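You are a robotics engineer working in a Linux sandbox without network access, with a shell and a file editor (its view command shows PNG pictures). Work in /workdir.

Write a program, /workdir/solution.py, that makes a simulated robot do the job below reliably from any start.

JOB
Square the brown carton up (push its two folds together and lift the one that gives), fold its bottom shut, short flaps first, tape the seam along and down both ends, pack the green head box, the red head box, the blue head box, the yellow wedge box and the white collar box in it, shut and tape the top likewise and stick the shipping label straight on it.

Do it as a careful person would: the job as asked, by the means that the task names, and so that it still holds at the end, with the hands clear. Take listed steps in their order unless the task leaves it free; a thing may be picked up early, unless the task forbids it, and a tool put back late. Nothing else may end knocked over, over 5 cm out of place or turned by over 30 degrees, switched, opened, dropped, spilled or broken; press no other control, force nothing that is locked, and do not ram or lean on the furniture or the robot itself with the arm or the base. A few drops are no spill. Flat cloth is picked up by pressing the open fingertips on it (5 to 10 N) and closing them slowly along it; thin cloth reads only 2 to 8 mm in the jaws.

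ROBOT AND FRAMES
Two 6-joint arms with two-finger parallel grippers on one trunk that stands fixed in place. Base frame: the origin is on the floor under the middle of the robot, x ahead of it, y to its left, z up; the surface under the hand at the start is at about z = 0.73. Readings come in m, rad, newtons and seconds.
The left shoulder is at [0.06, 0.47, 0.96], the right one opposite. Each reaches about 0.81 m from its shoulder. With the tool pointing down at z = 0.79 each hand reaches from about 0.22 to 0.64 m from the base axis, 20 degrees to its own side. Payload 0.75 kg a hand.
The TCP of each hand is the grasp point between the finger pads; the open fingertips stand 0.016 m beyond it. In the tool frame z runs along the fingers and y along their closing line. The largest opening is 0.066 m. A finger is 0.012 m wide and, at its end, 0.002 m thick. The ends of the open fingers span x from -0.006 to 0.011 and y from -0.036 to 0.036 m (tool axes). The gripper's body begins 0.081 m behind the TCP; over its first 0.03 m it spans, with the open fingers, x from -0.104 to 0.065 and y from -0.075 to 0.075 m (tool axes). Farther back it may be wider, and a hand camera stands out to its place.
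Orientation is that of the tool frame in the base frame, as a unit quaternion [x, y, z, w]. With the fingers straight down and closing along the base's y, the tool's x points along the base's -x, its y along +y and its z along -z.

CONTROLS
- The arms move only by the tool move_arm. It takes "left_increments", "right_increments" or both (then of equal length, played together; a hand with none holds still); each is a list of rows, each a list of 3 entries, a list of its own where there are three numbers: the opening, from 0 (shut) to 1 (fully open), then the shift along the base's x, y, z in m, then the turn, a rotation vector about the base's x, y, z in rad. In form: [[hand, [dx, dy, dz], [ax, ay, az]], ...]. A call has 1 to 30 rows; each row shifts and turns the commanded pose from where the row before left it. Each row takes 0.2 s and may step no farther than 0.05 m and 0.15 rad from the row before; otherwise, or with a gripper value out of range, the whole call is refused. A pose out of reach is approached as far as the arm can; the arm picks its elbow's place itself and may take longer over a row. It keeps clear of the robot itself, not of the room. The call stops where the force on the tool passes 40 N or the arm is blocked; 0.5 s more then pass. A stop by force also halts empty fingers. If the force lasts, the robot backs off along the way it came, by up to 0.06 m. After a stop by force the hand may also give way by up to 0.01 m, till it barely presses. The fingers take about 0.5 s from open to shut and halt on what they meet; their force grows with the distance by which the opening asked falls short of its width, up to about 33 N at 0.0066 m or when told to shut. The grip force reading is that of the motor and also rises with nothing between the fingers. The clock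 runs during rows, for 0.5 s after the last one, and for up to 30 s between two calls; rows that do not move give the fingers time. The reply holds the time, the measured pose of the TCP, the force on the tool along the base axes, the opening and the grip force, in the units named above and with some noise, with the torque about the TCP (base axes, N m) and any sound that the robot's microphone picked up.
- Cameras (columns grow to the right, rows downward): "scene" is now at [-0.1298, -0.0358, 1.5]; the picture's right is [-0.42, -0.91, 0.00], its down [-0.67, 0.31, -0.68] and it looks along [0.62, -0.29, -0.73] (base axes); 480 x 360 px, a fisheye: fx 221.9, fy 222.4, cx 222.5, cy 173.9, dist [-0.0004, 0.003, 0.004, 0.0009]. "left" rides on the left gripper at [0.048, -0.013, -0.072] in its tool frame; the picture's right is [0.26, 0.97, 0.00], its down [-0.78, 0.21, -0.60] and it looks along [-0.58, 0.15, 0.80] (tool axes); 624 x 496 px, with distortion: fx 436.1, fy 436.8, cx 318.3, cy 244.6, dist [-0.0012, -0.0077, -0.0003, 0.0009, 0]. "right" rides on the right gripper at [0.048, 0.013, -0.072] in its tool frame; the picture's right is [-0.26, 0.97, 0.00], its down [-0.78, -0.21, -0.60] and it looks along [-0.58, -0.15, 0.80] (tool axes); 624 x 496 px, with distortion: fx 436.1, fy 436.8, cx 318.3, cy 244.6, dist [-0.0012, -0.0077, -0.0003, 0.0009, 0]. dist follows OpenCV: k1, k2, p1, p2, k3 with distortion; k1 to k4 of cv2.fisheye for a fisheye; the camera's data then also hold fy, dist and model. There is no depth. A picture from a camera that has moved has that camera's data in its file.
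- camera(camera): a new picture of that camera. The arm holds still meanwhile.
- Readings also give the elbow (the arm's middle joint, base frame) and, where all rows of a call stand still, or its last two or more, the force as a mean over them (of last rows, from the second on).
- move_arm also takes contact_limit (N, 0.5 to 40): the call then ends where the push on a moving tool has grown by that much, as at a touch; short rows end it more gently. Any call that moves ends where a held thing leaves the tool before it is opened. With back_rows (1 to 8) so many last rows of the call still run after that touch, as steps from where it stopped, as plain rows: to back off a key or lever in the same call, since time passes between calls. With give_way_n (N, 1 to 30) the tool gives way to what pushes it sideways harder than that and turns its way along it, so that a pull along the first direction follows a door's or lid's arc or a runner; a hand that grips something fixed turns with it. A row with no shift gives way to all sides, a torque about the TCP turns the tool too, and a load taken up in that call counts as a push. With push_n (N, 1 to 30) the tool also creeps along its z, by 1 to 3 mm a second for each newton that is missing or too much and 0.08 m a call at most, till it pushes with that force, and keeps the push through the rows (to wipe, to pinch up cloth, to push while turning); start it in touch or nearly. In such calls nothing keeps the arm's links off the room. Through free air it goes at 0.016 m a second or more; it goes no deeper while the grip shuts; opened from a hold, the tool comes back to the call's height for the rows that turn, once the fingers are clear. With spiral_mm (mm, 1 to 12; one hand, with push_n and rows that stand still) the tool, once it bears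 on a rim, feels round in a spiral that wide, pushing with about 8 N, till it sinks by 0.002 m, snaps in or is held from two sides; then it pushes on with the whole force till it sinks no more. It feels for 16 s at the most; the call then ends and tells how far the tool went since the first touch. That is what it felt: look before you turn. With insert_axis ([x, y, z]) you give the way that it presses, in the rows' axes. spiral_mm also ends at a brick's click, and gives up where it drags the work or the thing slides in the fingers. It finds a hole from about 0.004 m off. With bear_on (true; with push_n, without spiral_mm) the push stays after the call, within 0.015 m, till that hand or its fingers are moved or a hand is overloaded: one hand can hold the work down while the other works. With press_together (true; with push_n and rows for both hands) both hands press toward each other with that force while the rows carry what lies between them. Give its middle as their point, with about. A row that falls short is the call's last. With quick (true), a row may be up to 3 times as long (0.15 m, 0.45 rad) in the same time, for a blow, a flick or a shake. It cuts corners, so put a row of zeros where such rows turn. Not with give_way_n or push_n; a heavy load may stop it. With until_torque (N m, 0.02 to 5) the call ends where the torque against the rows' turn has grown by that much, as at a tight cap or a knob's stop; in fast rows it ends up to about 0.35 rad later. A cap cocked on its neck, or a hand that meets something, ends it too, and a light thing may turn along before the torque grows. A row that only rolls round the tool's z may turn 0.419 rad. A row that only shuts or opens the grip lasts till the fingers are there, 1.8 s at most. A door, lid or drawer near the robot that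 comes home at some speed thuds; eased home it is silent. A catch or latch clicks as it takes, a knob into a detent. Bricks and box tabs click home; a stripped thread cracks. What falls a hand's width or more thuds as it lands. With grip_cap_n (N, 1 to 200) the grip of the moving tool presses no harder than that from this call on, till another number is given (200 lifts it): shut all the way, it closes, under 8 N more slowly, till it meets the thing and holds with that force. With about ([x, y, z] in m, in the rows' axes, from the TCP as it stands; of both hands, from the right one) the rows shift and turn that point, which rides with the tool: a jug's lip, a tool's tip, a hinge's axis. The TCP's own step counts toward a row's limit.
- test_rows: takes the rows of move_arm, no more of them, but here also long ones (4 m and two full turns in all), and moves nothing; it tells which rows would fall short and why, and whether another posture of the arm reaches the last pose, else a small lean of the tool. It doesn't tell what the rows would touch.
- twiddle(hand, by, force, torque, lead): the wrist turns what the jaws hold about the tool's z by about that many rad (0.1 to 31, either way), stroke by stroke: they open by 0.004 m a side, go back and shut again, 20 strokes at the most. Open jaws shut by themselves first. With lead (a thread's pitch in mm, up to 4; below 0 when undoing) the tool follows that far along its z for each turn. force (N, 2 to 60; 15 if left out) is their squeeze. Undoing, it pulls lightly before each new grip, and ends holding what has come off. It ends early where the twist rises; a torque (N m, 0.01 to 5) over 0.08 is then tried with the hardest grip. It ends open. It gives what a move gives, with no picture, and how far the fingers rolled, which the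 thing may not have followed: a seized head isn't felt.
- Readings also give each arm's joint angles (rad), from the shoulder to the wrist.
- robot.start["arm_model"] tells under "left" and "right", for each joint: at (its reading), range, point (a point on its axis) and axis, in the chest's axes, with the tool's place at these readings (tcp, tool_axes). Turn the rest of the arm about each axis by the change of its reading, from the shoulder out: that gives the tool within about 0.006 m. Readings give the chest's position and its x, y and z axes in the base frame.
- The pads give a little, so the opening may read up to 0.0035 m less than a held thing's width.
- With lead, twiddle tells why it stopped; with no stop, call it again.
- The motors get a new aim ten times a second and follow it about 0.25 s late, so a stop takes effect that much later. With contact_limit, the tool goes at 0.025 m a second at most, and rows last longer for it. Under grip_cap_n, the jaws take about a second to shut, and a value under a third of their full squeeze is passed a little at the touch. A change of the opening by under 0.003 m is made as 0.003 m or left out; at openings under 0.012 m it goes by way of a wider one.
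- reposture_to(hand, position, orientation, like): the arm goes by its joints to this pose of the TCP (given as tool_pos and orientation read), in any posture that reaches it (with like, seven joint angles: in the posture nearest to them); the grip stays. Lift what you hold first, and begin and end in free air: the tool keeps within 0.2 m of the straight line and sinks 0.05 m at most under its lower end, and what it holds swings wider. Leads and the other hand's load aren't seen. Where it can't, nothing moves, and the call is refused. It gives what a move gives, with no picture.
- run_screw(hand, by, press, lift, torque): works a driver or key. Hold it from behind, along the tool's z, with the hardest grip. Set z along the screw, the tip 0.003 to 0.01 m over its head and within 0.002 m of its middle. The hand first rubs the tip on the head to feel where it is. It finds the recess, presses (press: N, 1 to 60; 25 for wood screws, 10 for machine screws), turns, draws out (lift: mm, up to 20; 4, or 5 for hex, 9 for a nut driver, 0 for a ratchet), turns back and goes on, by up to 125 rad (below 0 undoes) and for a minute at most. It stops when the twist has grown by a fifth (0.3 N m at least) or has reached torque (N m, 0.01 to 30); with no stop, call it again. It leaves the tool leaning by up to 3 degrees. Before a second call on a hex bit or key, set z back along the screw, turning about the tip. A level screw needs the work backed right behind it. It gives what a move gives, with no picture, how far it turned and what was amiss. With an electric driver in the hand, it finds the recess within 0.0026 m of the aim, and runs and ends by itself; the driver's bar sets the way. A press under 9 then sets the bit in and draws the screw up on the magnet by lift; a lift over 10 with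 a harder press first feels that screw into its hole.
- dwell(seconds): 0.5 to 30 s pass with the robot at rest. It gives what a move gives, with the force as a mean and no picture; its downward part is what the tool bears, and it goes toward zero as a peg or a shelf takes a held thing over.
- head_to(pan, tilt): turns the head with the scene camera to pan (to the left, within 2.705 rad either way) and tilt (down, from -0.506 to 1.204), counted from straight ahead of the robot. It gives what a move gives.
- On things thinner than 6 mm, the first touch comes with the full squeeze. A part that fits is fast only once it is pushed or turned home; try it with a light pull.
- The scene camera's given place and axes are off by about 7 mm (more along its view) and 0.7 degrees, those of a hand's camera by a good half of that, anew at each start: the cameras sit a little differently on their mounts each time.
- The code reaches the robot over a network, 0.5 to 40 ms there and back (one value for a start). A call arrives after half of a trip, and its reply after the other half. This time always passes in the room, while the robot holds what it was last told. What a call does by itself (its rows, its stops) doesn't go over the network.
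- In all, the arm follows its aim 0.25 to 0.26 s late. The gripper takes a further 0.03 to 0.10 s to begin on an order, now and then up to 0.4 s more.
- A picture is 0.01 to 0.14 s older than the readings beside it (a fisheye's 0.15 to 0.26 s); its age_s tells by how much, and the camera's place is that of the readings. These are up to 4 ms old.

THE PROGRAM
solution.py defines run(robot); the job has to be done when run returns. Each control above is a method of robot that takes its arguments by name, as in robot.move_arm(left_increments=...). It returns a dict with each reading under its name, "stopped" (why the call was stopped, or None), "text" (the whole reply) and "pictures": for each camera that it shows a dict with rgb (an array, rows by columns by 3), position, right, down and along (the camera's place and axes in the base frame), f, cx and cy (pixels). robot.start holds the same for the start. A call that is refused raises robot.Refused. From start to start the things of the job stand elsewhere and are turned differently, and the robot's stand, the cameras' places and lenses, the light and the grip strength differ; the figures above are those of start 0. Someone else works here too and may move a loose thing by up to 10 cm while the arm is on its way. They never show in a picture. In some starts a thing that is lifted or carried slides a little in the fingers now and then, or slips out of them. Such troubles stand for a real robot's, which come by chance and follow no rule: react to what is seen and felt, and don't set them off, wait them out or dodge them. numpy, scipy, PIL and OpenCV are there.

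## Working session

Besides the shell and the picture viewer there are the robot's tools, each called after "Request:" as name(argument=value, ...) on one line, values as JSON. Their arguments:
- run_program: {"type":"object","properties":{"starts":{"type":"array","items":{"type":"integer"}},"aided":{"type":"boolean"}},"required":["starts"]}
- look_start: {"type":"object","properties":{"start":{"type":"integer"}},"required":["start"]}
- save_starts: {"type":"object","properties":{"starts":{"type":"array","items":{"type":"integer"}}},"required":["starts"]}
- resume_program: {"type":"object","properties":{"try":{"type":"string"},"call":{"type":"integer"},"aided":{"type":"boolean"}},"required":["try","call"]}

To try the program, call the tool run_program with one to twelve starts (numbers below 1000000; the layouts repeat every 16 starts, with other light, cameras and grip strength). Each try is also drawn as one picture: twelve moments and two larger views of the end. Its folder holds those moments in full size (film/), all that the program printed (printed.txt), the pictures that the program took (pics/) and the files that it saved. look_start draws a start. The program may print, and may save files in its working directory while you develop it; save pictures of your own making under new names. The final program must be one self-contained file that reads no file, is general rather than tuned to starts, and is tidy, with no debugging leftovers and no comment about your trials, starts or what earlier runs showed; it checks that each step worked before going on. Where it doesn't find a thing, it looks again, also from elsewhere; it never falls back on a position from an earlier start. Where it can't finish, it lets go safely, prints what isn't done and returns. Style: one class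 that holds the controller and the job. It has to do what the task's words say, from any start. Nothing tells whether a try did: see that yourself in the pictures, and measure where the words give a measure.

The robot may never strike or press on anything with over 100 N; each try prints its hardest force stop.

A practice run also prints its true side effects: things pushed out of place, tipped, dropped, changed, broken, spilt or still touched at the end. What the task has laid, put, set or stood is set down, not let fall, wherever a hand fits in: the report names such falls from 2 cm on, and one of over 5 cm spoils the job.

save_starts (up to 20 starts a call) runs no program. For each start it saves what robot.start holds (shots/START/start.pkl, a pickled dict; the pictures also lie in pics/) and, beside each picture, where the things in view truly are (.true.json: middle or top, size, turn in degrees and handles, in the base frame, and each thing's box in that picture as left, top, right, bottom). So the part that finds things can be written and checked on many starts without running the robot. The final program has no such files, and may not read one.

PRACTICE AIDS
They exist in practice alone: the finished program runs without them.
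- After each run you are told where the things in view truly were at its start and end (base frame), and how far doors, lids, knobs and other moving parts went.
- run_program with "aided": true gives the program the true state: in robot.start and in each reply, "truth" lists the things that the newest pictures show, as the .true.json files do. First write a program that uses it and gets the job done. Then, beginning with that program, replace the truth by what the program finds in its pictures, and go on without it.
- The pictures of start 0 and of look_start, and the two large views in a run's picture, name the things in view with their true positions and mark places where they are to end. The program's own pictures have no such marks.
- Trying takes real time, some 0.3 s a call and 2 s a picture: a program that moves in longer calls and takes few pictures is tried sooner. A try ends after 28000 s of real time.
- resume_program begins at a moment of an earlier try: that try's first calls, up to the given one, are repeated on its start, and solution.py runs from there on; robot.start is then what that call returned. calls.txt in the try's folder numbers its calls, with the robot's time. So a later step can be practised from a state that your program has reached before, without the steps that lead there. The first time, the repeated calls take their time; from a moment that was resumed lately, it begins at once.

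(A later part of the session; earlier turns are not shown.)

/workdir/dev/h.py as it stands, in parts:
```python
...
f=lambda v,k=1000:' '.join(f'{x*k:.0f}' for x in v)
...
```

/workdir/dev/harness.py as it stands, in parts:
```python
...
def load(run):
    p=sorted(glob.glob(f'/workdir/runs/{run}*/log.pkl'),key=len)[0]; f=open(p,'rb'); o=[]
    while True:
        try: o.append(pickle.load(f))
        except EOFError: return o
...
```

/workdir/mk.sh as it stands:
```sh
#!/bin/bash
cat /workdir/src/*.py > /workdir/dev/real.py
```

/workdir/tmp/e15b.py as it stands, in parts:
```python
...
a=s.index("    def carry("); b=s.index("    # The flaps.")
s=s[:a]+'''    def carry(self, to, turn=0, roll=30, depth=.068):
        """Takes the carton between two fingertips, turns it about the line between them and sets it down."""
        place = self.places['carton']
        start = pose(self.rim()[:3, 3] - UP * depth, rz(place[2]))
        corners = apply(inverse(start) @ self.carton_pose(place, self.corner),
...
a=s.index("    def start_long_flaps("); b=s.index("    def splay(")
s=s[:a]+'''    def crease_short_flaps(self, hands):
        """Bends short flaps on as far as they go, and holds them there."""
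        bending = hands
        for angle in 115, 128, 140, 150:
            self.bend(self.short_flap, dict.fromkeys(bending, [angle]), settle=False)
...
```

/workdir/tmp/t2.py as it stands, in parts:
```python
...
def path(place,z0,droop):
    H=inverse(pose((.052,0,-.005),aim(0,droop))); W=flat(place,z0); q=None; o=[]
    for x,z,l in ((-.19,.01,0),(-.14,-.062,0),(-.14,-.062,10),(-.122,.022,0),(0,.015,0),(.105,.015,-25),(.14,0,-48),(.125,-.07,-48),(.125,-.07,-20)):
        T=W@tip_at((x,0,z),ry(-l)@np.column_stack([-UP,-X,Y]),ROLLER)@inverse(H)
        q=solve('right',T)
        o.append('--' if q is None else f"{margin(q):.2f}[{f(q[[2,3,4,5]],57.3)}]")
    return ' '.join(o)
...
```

```bash
cd /workdir; ./mk.sh; head -3 runs/101_start99/calls.txt | cut -c1-200; wc -l runs/101_start99/calls.txt; tail -150 runs/101_start99/calls.txt | cut -c1-60 | awk '{printf "%s | ", $0} NR%3==0{print ""}' | cut -c1-200 | head -52; cat dev/stub.py; cat dev/x.py; cat tmp/slips.py
```

```text
1 0.8 s reposture_to
2 4.3 s move_arm
3 5.1 s reposture_to
438 runs/101_start99/calls.txt
289 489.1 s move_arm | 290 492.7 s move_arm | 291 494.7 s dwell | 
292 496.2 s move_arm | 293 498.6 s move_arm | 294 500.9 s move_arm | 
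295 501.0 s camera | 296 502.1 s reposture_to | 297 506.6 s move_arm | 
298 507.4 s reposture_to | 299 512.4 s move_arm | 300 512.4 s camera | 
301 517.7 s move_arm | 302 517.7 s camera | 303 517.9 s camera | 
304 520.7 s camera | 305 526.4 s move_arm | 306 526.5 s camera | 
307 529.6 s move_arm | 308 529.6 s camera | 309 533.3 s move_arm | 
310 533.4 s camera | 311 535.4 s move_arm | 312 535.4 s camera | 
313 537.5 s move_arm | 314 538.2 s move_arm | 315 539.0 s move_arm | 
316 540.5 s move_arm | 317 541.4 s move_arm | 318 542.1 s reposture_to | 
319 543.5 s move_arm | 320 543.5 s camera | 321 545.5 s move_arm | 
322 546.2 s move_arm | 323 547.0 s move_arm | 324 548.5 s move_arm | 
325 549.3 s move_arm | 326 550.0 s reposture_to | 327 551.2 s move_arm | 
328 551.2 s camera | 329 552.0 s camera | 330 557.0 s move_arm | 
331 557.0 s camera | 332 559.9 s move_arm | 333 559.9 s camera | 
334 563.3 s move_arm | 335 563.4 s camera | 336 564.3 s camera | 
337 568.5 s move_arm | 338 568.5 s camera | 339 571.6 s move_arm | 
340 571.6 s camera | 341 574.2 s move_arm | 342 575.0 s reposture_to | 
343 577.2 s move_arm | 344 577.2 s camera | 345 579.5 s move_arm | 
346 579.6 s camera | 347 582.8 s move_arm | 348 582.9 s camera | 
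349 584.3 s camera | 350 589.2 s move_arm | 351 592.1 s move_arm | 
352 592.2 s camera | 353 595.3 s move_arm | 354 595.4 s camera | 
355 597.8 s move_arm | 356 599.9 s move_arm | 357 600.0 s camera | 
358 602.2 s move_arm | 359 602.2 s camera | 360 604.4 s dwell | 
361 606.8 s move_arm | 362 606.8 s camera | 363 610.8 s move_arm | 
364 610.8 s camera | 365 615.4 s move_arm | 366 615.4 s camera | 
367 615.6 s camera | 368 621.8 s move_arm | 369 627.8 s move_arm | 
370 628.8 s move_arm | 371 629.5 s move_arm | 372 630.6 s move_arm | 
373 632.6 s dwell | 374 635.0 s move_arm | 375 637.3 s move_arm | 
376 637.3 s camera | 377 638.5 s reposture_to | 378 644.9 s move_arm | 
379 645.6 s reposture_to | 380 651.0 s move_arm | 381 651.0 s camera | 
382 655.4 s move_arm | 383 655.4 s camera | 384 655.6 s camera | 
385 662.0 s move_arm | 386 668.0 s move_arm | 387 668.9 s move_arm | 
388 669.7 s move_arm | 389 670.4 s move_arm | 390 671.2 s move_arm | 
391 672.7 s move_arm | 392 674.9 s move_arm | 393 676.3 s move_arm | 
394 677.5 s move_arm | 395 677.5 s camera | 396 684.1 s move_arm | 
397 684.1 s camera | 398 684.4 s camera | 399 692.0 s move_arm | 
400 693.5 s move_arm | 401 696.7 s move_arm | 402 696.7 s camera | 
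403 700.2 s move_arm | 404 700.2 s camera | 405 703.2 s move_arm | 
406 703.2 s camera | 407 704.5 s camera | 408 708.9 s move_arm | 
409 709.0 s camera | 410 712.4 s move_arm | 411 712.4 s camera | 
412 715.6 s move_arm | 413 715.6 s camera | 414 717.2 s camera | 
415 721.8 s move_arm | 416 721.9 s camera | 417 725.3 s move_arm | 
418 725.3 s camera | 419 728.4 s move_arm | 420 728.4 s camera | 
421 729.6 s camera | 422 735.0 s move_arm | 423 735.1 s camera | 
424 738.6 s move_arm | 425 738.6 s camera | 426 741.9 s move_arm | 
427 741.9 s camera | 428 743.4 s camera | 429 748.9 s move_arm | 
430 749.0 s camera | 431 752.0 s move_arm | 432 752.1 s camera | 
433 755.0 s move_arm | 434 755.1 s camera | 435 758.8 s dwell | 
436 761.1 s move_arm | 437 761.2 s camera | 438 764.7 s move_arm | 
import sys; sys.dont_write_bytecode=True; sys.path.insert(0,'/workdir/dev')
def run(robot):
    import shutil,traceback; shutil.copy('/workdir/dev/x.py','x.py')
    import x
    try: x.run(robot)
    except BaseException as e: print('FAILED',repr(e)[:300],[f'{f.name}:{f.lineno}' for f in traceback.extract_tb(e.__traceback__)][1:])
    finally: print(' '*2600+'.')
from h import *
import h
def run(robot):
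    if 'Dry' in str(robot):
        R,J,mark,rep=begin(robot,'090_start0',53); J.see_packed=lambda *a:True; J.see_label=lambda s:(1,np.zeros(3)); real.match=lambda *a:0
        J.table_edge=.41; J.places['carton']=SQUARING.copy(); J.push_folds(); J.overbend(); J.corner=90; J.work(3); return
    h.STOP=99
    R,J,mark,rep=auto(robot)
    try: J.work(3 if R.n else 0)
    except Enough: pass
    ends(J); J.park(); R.head_to(pan=2.5,tilt=-.4)
import sys; sys.path.insert(0,'/workdir/dev')
from h import *
import re
for d in sorted(sum((glob.glob(f'/workdir/runs/{a}*') for a in sys.argv[1:]),[])):
    run=os.path.basename(d); txt=open(d+'/printed.txt').read(); L=load(run); steps=re.findall(r'== step (\d+) .*@(\d+)',txt); o=[]; lastn=-9
    for i,(n,name,kw,r) in enumerate(L):
        if 'left the tool' in (r.get('stopped') or '') and n>lastn+3:
            lastn=n; hand='left' if 'left hand' in r['stopped'] else 'right'; p=np.array(r[hand+'_tool_pos']); T={t['name']:t for t in L[min(i+2,len(L)-1)][3].get('truth',[])}
            T0={t['name']:t for t in L[i-1][3].get('truth',[])}; p0=np.array([c for c in L[:i] if hand+'_tool_pos' in c[3]][-1][3][hand+'_tool_pos'])
            ks=[k for k in (*BOXES,'gun','label') if NAMES[k] in T0]; k=min(ks,key=lambda k:np.linalg.norm(T0[NAMES[k]]['centre']-p0)) if ks else '?'
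            t=T.get(NAMES.get(k)); st=max([int(s) for s,m in steps if int(m)<n],default=-1)+1
            o.append(f"[{n} s{st} {k} tool({f(p)}) -> {t and f(t['centre'])} tilt {t and t.get('tilt')}]")
    print(run[1:].replace('start',''),'last',steps[-1][0] if steps else None,*o)
```

```bash
cd /workdir; cat dev/h.py
```

```text
"""development harness for the real program"""
import pickle, os, time, glob, traceback, numpy as np, cv2
import warnings; warnings.filterwarnings("ignore")
import real; from real import *
import harness
from harness import load
np.set_printoptions(precision=3,suppress=True,linewidth=200)
NAMES={'green':'green head box','red':'red head box','blue':'blue head box','yellow':'yellow wedge box','white':'white collar box','label':'shipping label','carton':'brown carton','gun':'red tape gun'}
f=lambda v,k=1000:' '.join(f'{x*k:.0f}' for x in v)
LIMIT=1900; STOP=99
class Enough(BaseException): pass
class Rec(harness.Rec):
    def __getattr__(s,name):
        if name=='Refused': return s.r.Refused
        fn=getattr(s.r,name)
        def call(**kw):
            r=fn(**kw); s.n+=1
            if r.get('time_s',0)>LIMIT: print('FAILED time limit'); raise Enough()
            if 'truth' in r: s.truth=r['truth']
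            pickle.dump((s.n,name,kw,r),s.f); s.f.flush()
            if r.get('stopped') and 'contact_limit' not in kw: print(f'   [{s.n}] stopped:',r['stopped'][:110])
            for k in r:
                if 'out of reach' in k: print(f'   [{s.n}]',k[:10],'SHORT',str(r[k])[:90])
            if r.get('heard'): print(f'   [{s.n}] heard',r['heard'])
            return r
        return call
def true_place(R,k):
    t=R.T().get(NAMES[k])
    if t and k=='carton': print('   ',tcarton(R,R.J))
    if t: return np.r_[(t['handles'][0] if k=='gun' else t['centre'])[:2],t['yaw']+{'carton':180,'label':90}.get(k,0)]
def err(R,J,k):
    t=true_place(R,k); p=J.places.get(k)
    return '?' if t is None or p is None else f'{(p[0]-t[0])*1000:.0f},{(p[1]-t[1])*1000:.0f},{wrap(p[2]-t[2],180 if k in BOXES else 360):.0f}'
def tcarton(R,J):
    try: C,sh,fl=harness.true_carton(R)
    except Exception: return 'true?'
    x=C[:3,0]*np.sign(C[1,0]); hd=np.degrees(np.arctan2(x[1],x[0])); E=J.carton_pose(J.places['carton'],J.corner)
    up='b' if C[2,2]<0 else 't'; sh=90 if sh is None else sh
    tilt=np.degrees(np.arccos(min(1,np.abs(C[2,:3]).max())))
    return f"true({f(C[:3,3])} h{hd:.0f} c{sh:.0f} t{tilt:.0f}) {up}[{' '.join(f'{fl[w+up]:.0f}' if w+up in fl else '?' for w in ('brfl' if (C[:3,1]@rz(hd)[:,1])<0 else 'frbl'))}] err({f(E[:3,3]-C[:3,3])} h{J.places['carton'][2]-hd:.0f}) est c{J.corner:.0f} [{f(J.upper,1)}]"
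def show(view,layers,gain=1.3):
    im=np.clip(view['rgb'][...,::-1]*gain,0,255).astype(np.uint8).copy(); im[view['blind']>0]//=2; im[...,2][view['blind']>0]+=50
    for c,parts in layers:
        for poly,*_ in contours(view,view['pose'],parts,.02): cv2.polylines(im,[np.round(np.clip(poly,-9000,9000)*16).astype(np.int32)],True,(0,255,0),1,shift=4)
    return im
DRY=False
def begin(robot,run=None,n=None):
    R=Rec(robot); R.J=J=CartonPacker(R); t0=time.time()
    if run:
        p=sorted(glob.glob(f'/workdir/runs/{run}*/state_{n}.pkl'),key=len)[0]; J.__dict__.update(pickle.load(open(p,'rb'))); R.n=n
        if np.ndim(J.taped)==0: J.taped=np.full(6,bool(J.taped))
    def mark(name=''):
        pickle.dump({k:v for k,v in J.__dict__.items() if k!='robot' and not callable(v)},open(f'state_{R.n}.pkl','wb')); print(f'== {name} @{R.n} t={J.reply.get("time_s")} real={time.time()-t0:.0f}')
        if name.startswith(f'step {STOP} '): raise Enough()
    def rep(tag='',hands=HANDS):
        print(R.n,tag,*[f"{h[0].upper()}({f(apply(J.tool(h),TIP))}) e({f(-J.miss(h)[:3])}) F({f(J.reply[h+'_wrist_force'],1)}) w{J.width(h)*1000:.0f}" for h in hands],'|',gunrep(R,J) if len(J.load['right'])>9 else tcarton(R,J))
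    see=J.see_carton
    def see_carton(*a,**k):
        m=see(*a,**k); print(R.n,'see',f'{m:.2f}',tcarton(R,J)); return m
    J.see_carton=see_carton
    seeg=J.see_gun
    def see_gun(*a):
        m=seeg(*a); print(R.n,'see gun',gunrep(R,J),'in hand',f(difference(GUN_GRIP,inverse(J.in_hand))[:3]),f(difference(GUN_GRIP,inverse(J.in_hand))[3:],57.3)); return m
    J.see_gun=see_gun
    ref=J.refind
    def refind(view,name,**k):
        ok=ref(view,name,**k)
        if view['camera']!='scene' or not ok or name=='carton': print(R.n,'refind',name,view['camera'],ok,f(J.places[name][:2]),round(J.places[name][2]),'err',err(R,J,name))
        return ok
    J.refind=refind
    if DRY:
        robot.bind(J); J.see_stance=J.see_gun=J.see_carton=lambda *a,**k:1.; J.look=lambda c:None; J.refind=lambda v,n,**k:True
        def touch(hand,expected,*a,**k): J.glide({hand:expected}); return 0.
        J.touch=touch
    real.REP=rep; real.MARK=mark; real.TRACE=lambda e:print('   at',R.n,[f'{f.name}:{f.lineno}' for f in traceback.extract_tb(e.__traceback__)][1:])
    return R,J,mark,rep
def gunrep(R,J):
    try: G=harness.true_gun(R,J.tool('right')@J.in_hand)
    except Exception: G=None
    if G is None: return 'gun?'
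    W=J.rim()
    try: C=harness.true_carton(R)[0]; x=C[:3,0]*np.sign(C[1,0]); W=pose(C[:3,3]+UP*.048,rz(bearing(x)))
    except Exception: pass
    E=J.tool('right')@J.in_hand; g=inverse(W)@G
    return f"roller({f(apply(g,ROLLER))}) psi{np.degrees(np.arctan2(g[0,0],-g[2,0])):.0f} ax({f(g[:3,2],100)}) est-true({f(W[:3,:3].T@(apply(E,ROLLER)-apply(G,ROLLER)))}) held({f((inverse(G)@J.tool('right'))[:3,3])} a{f(difference(turned(aim(0)),inverse(G)@J.tool('right'))[3:],57.3)})"
def boxes(R,J):
    for k in BOXES:
        t=R.T().get(NAMES[k])
        if t and t['centre'][0]<.42 and abs(t['centre'][1]+.075)<.12: print('    ',k,f(apply(inverse(J.rim()),t['centre'])),round(wrap(t['yaw']-J.places['carton'][2],180)),t['tilt'])
def ends(J):
    W=J.rim(); J.grip['left']=J.grip['right']=1
    J.go('left',eye_at('left',apply(W,(.11,0,-.02)),.2,W[:3,:3]@aim(180,25))); J.look('left')
    J.go('right',eye_at('right',apply(W,(-.11,0,-.02)),.2,W[:3,:3]@aim(0,25))); J.look('right')
_plan=real.plan
def plan_(start,goal,gap,room):
    a,b=gap(start),gap(goal)
    if min(a,b)<-.003: print('#gap',f'{a*1e3:.0f} {b*1e3:.0f}',[f'{f.name}:{f.lineno}' for f in traceback.extract_stack() if 'real' in f.filename][-3:-1])
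    return _plan(start,goal,gap,room)
real.plan=plan_
def auto(robot):
    """begin from whichever saved state has this time and these joints"""
    import re
    t=robot.start['time_s']
    if not t: return begin(robot)
    for p in sorted(glob.glob('/workdir/runs/*/printed.txt'))[::-1]:
        for n,tt in re.findall(r'^==.*@(\d+) t=([\d.]+)',open(p).read(),re.M):
            if abs(float(tt)-t)<3:
                s=pickle.load(open(os.path.dirname(p)+f'/state_{n}.pkl','rb'))
                if all(np.abs(np.array(s['reply'][h+'_joint angles'])-robot.start[h+'_joint angles']).max()<.004 for h in HANDS):
                    print('from',p,n); return begin(robot,os.path.basename(os.path.dirname(p)),int(n))
```

```bash
cd /workdir; python3 tmp/slips.py 09 100 2>&1 | grep gun | cut -c1-260; grep -n "def true_gun" -A22 dev/harness.py
```

```text
96_26 last 15 [475 s13 gun tool(437 -652 889) -> 412 -721 759 tilt 0]
96_28 last 4 [214 s5 gun tool(446 -544 940) -> 459 -575 759 tilt 0] [288 s5 gun tool(374 -332 1150) -> None tilt None]
98_49 last 15 [424 s5 gun tool(386 -524 824) -> 403 -515 759 tilt 0] [535 s7 green tool(591 139 814) -> 579 135 745 tilt 0] [556 s7 green tool(589 136 815) -> 579 131 745 tilt 0]
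98_53 last 15 [232 s5 gun tool(497 -626 862) -> 493 -627 759 tilt 0]
98_54 last 12 [262 s5 gun tool(434 -596 957) -> 455 -676 759 tilt 0] [366 s7 green tool(475 77 886) -> 583 148 745 tilt 180] [451 s10 yellow tool(480 -25 937) -> 567 25 745 tilt 0] [487 s10 yellow tool(541 74 807) -> 532 88 745 tilt 0]
98_62 last 4 [279 s5 gun tool(338 -381 1040) -> None tilt None]
00_82 last 15 [621 s13 gun tool(436 -654 882) -> 415 -715 759 tilt 0]
00_95 last 12 [573 s13 gun tool(425 -521 839) -> 436 -519 759 tilt 0]
86:def true_gun(R,guess):
87-    """gun pose (origin at the handle point) from the truth, near the guess"""
88-    import base; from scipy.optimize import least_squares
89-    t=R.T().get('red tape gun')
90-    if not t: return None
91-    Hd,C=np.array(t['handles'][0]),np.array(t['centre']); d=np.array([.0919,.0167,0]); half=np.array(t['size'])/2
92-    def res(x):
93-        M=base.expm(x[3:])@guess[:3,:3]; p=x[:3]; e=np.abs(M[2])@half; c=p+M@d
94-        return np.r_[(p-Hd)/.0005,(c-C)/.0005,(np.degrees(np.arccos(M[2,2]))-t['tilt'])/.5,(2*e-np.diff(t['foot_top_z']))/.002,x[3:]/.3]
95-    x=least_squares(res,np.r_[Hd,0,0,0]).x; return base.pose(x[:3],base.expm(x[3:])@guess[:3,:3])
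```

```bash
cd /workdir; ls runs/096_start28/film runs/098_start62/film | tr '\n' ' '; python3 - <<'E'
import sys; sys.path.insert(0,'/workdir/dev')
from h import *
for run,n0 in (('096_start28',288),('098_start62',279)):
    L=load(run); last=None
    for n,name,kw,r in L:
        if n>=n0-3:
            t=[t for t in r.get('truth',[]) if 'gun' in t['name']]
            s=t and (f(t[0]['centre']),t[0]['tilt'],round(t[0]['yaw']),f(t[0]['handles'][0]),f(t[0]['foot_top_z']))
            if s!=last: print(run,n,name,s)
            last=s
E
python3 - <<'E'
import cv2,glob,numpy as np
ims=[cv2.resize(cv2.imread(sorted(glob.glob(f'/workdir/runs/{r}/film/*'))[-1]),(640,480)) for r in ('096_start28','098_start62')]
cv2.imwrite('/workdir/tmp/a.png',np.hstack(ims))
E
```

```text
runs/096_start28/film: 00_0s.png 01_46s.png 02_99s.png 03_146s.png 04_200s.png 05_292s.png 06_377s.png 07_416s.png 08_482s.png 09_518s.png 10_519s.png 11_525s.png  runs/098_start62/film: 00_0s.png 01_79s.png 02_125s.png 03_204s.png 04_340s.png 05_434s.png 06_515s.png 07_528s.png 08_558s.png 09_584s.png 10_592s.png 11_628s.png 096_start28 285 move_arm ('266 -333 1108', 91, -9, '261 -316 1201', '953 1262')
096_start28 286 reposture_to ('266 -334 1108', 91, -11, '261 -316 1202', '954 1263')
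096_start28 287 move_arm ('266 -334 1110', 91, -1, '261 -316 1203', '955 1264')
096_start28 288 move_arm []
096_start28 303 move_arm ('234 -235 757', 176, 86, '210 -327 751', '717 798')
098_start62 276 move_arm ('338 -411 1099', 92, -68, '329 -381 1189', '938 1261')
098_start62 278 move_arm ('337 -411 1099', 92, -68, '329 -381 1189', '938 1261')
098_start62 279 move_arm []
098_start62 287 move_arm ('250 -648 757', 176, 92, '235 -742 751', '717 798')
098_start62 339 camera []
098_start62 343 move_arm ('250 -648 757', 176, 92, '235 -742 751', '717 798')
```

View /workdir/tmp/a.png

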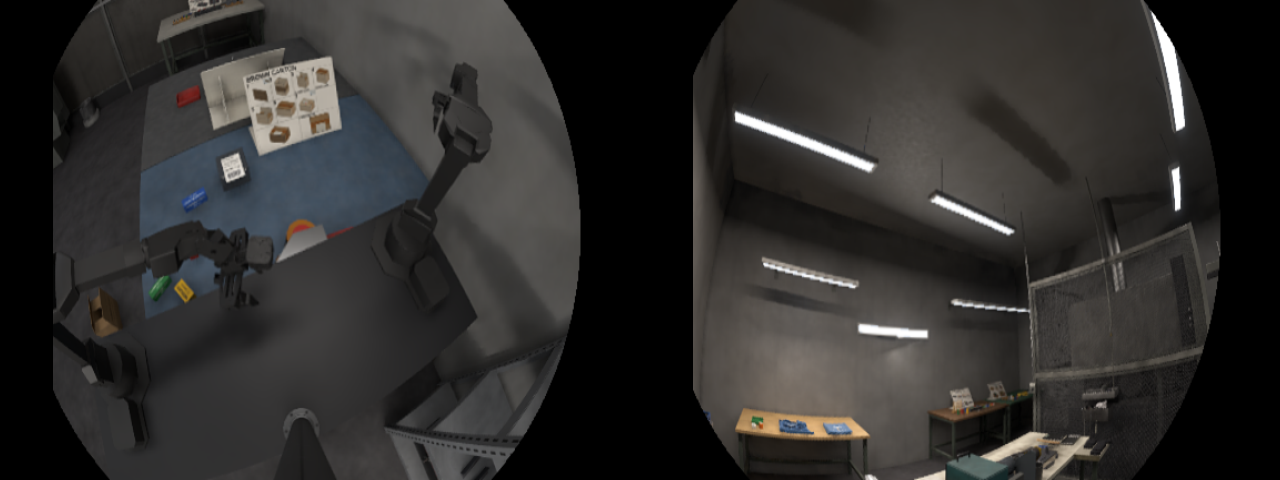

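```bash
cd /workdir; cat tmp/up.py tmp/pic.py; ls runs/101_start99/pics | grep png | tail -62 | tr '\n' ' '; python3 - <<'E'
import sys; sys.path.insert(0,'/workdir/dev')
from h import *
for run,n0 in (('096_start28',288),('098_start62',279)):
    L=load(run); print(run,[(n,kw['camera'][0],any('gun' in t['name'] for t in r.get('truth',[]))) for n,name,kw,r in L if n>n0 and name=='camera'][:24])
E
```

```text
"""up.py cols scale RUN n1,n2.. : montage from a run's pics folder"""
import sys,glob,cv2,numpy as np
cols,sc=int(sys.argv[1]),float(sys.argv[2]); o=[]
for run,ns in zip(sys.argv[3::2],sys.argv[4::2]):
  for n in ns.split(','):
    for p in sorted(glob.glob(f'/workdir/runs/{run}/pics/{int(n):03d}_*.png')):
        im=cv2.imread(p); scene='scene' in p
        im=im[40:200,130:345] if scene else im[::-1,::-1]
        im=cv2.resize(im,(int(624*sc),int(480*sc)),interpolation=cv2.INTER_CUBIC if scene else cv2.INTER_AREA); im=np.clip(im*min(2.2,max(1,235/np.percentile(im,99))),0,255).astype(np.uint8)
        cv2.putText(im,f'{run[9:]}:{n}',(3,14),0,.5,(0,255,255)); o.append(im)
o+=[o[0]*0]*(-len(o)%cols); cv2.imwrite('/workdir/tmp/a.png',np.vstack([np.hstack(o[i:i+cols]) for i in range(0,len(o),cols)]))
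"""pic.py cols scale run:n ... : montage of pictures by the harness's call numbers"""
import sys; sys.path.insert(0,'/workdir/dev')
from h import *
cols,sc=int(sys.argv[1]),float(sys.argv[2]); o=[]; C={}
for a in sys.argv[3:]:
    run,ns=a.split(':'); L=C.get(run) or C.setdefault(run,{c[0]:c for c in load(run)})
    for n in ns.split(','):
        for cam,p in L[int(n)][3].get('pictures',{}).items():
            im=p['rgb'][...,::-1]
            im=im[::-1,::-1] if cam!='scene' else im[60:300,70:390]
            im=cv2.resize(im,(int(624*sc),int(480*sc)),interpolation=cv2.INTER_AREA if cam!='scene' else cv2.INTER_CUBIC); im=np.clip(im*min(2.2,max(1,235/np.percentile(im,99))),0,255).astype(np.uint8)
            cv2.putText(im,f'{run[4:]}:{n}',(3,14),0,.5,(0,255,255)); o.append(im)
o+=[o[0]*0]*(-len(o)%cols); cv2.imwrite('/workdir/tmp/a.png',np.vstack([np.hstack(o[i:i+cols]) for i in range(0,len(o),cols)]))
308_scene.png 310_scene.png 311_left.png 312_scene.png 314_right.png 328_scene.png 333_scene.png 335_scene.png 336_left.png 337_scene.png 339_scene.png 341_right.png 343_right.png 345_right.png 353_right.png 361_right.png 362_scene.png 364_scene.png 366_right.png 368_right.png 369_scene.png 371_scene.png 373_right.png 377_left.png 379_left.png 381_right.png 382_scene.png 385_scene.png 387_right.png 390_left.png 392_left.png 395_scene.png 397_scene.png 399_scene.png 400_left.png 409_scene.png 414_scene.png 416_scene.png 417_left.png 428_scene.png 430_right.png 431_scene.png 435_scene.png 437_right.png 439_right.png 440_scene.png 442_scene.png 444_right.png 446_right.png 447_scene.png 449_scene.png 451_right.png 453_right.png 454_scene.png 456_scene.png 458_right.png 460_right.png 461_scene.png 463_scene.png 465_right.png 467_right.png 470_scene.png 096_start28 [(293, 's',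 False), (294, 's', False), (295, 's', False), (296, 's', False), (297, 's', False), (298, 's', False), (299, 's', False), (300, 's', False), (301, 's', False), (302, 's', False), (304, 'l', True)]
098_start62 [(283, 's', False), (289, 's', True), (290, 's', True), (292, 's', True), (293, 'l', True), (294, 's', True), (296, 's', True), (298, 'l', True), (300, 's', True), (302, 's', True), (304, 's', True), (305, 'l', True), (306, 's', True), (308, 's', True), (310, 'l', True), (312, 's', True), (314, 's', True), (316, 's', True), (317, 'l', True), (318, 's', True), (320, 's', True), (322, 'l', True), (324, 's', True), (326, 's', True)]
```

```bash
cd /workdir; python3 tmp/up.py 3 .7 101_start99 328,341,343,345,353,361; cp tmp/a.png tmp/b.png; python3 tmp/pic.py 3 .7 098_start62:289,293,298 096_start28:302,304; python3 -c "
import cv2,numpy as np
a,b=cv2.imread('tmp/a.png'),cv2.imread('tmp/b.png'); cv2.imwrite('tmp/a.png',np.vstack([b,a]))"
```

```text
(no output)
```

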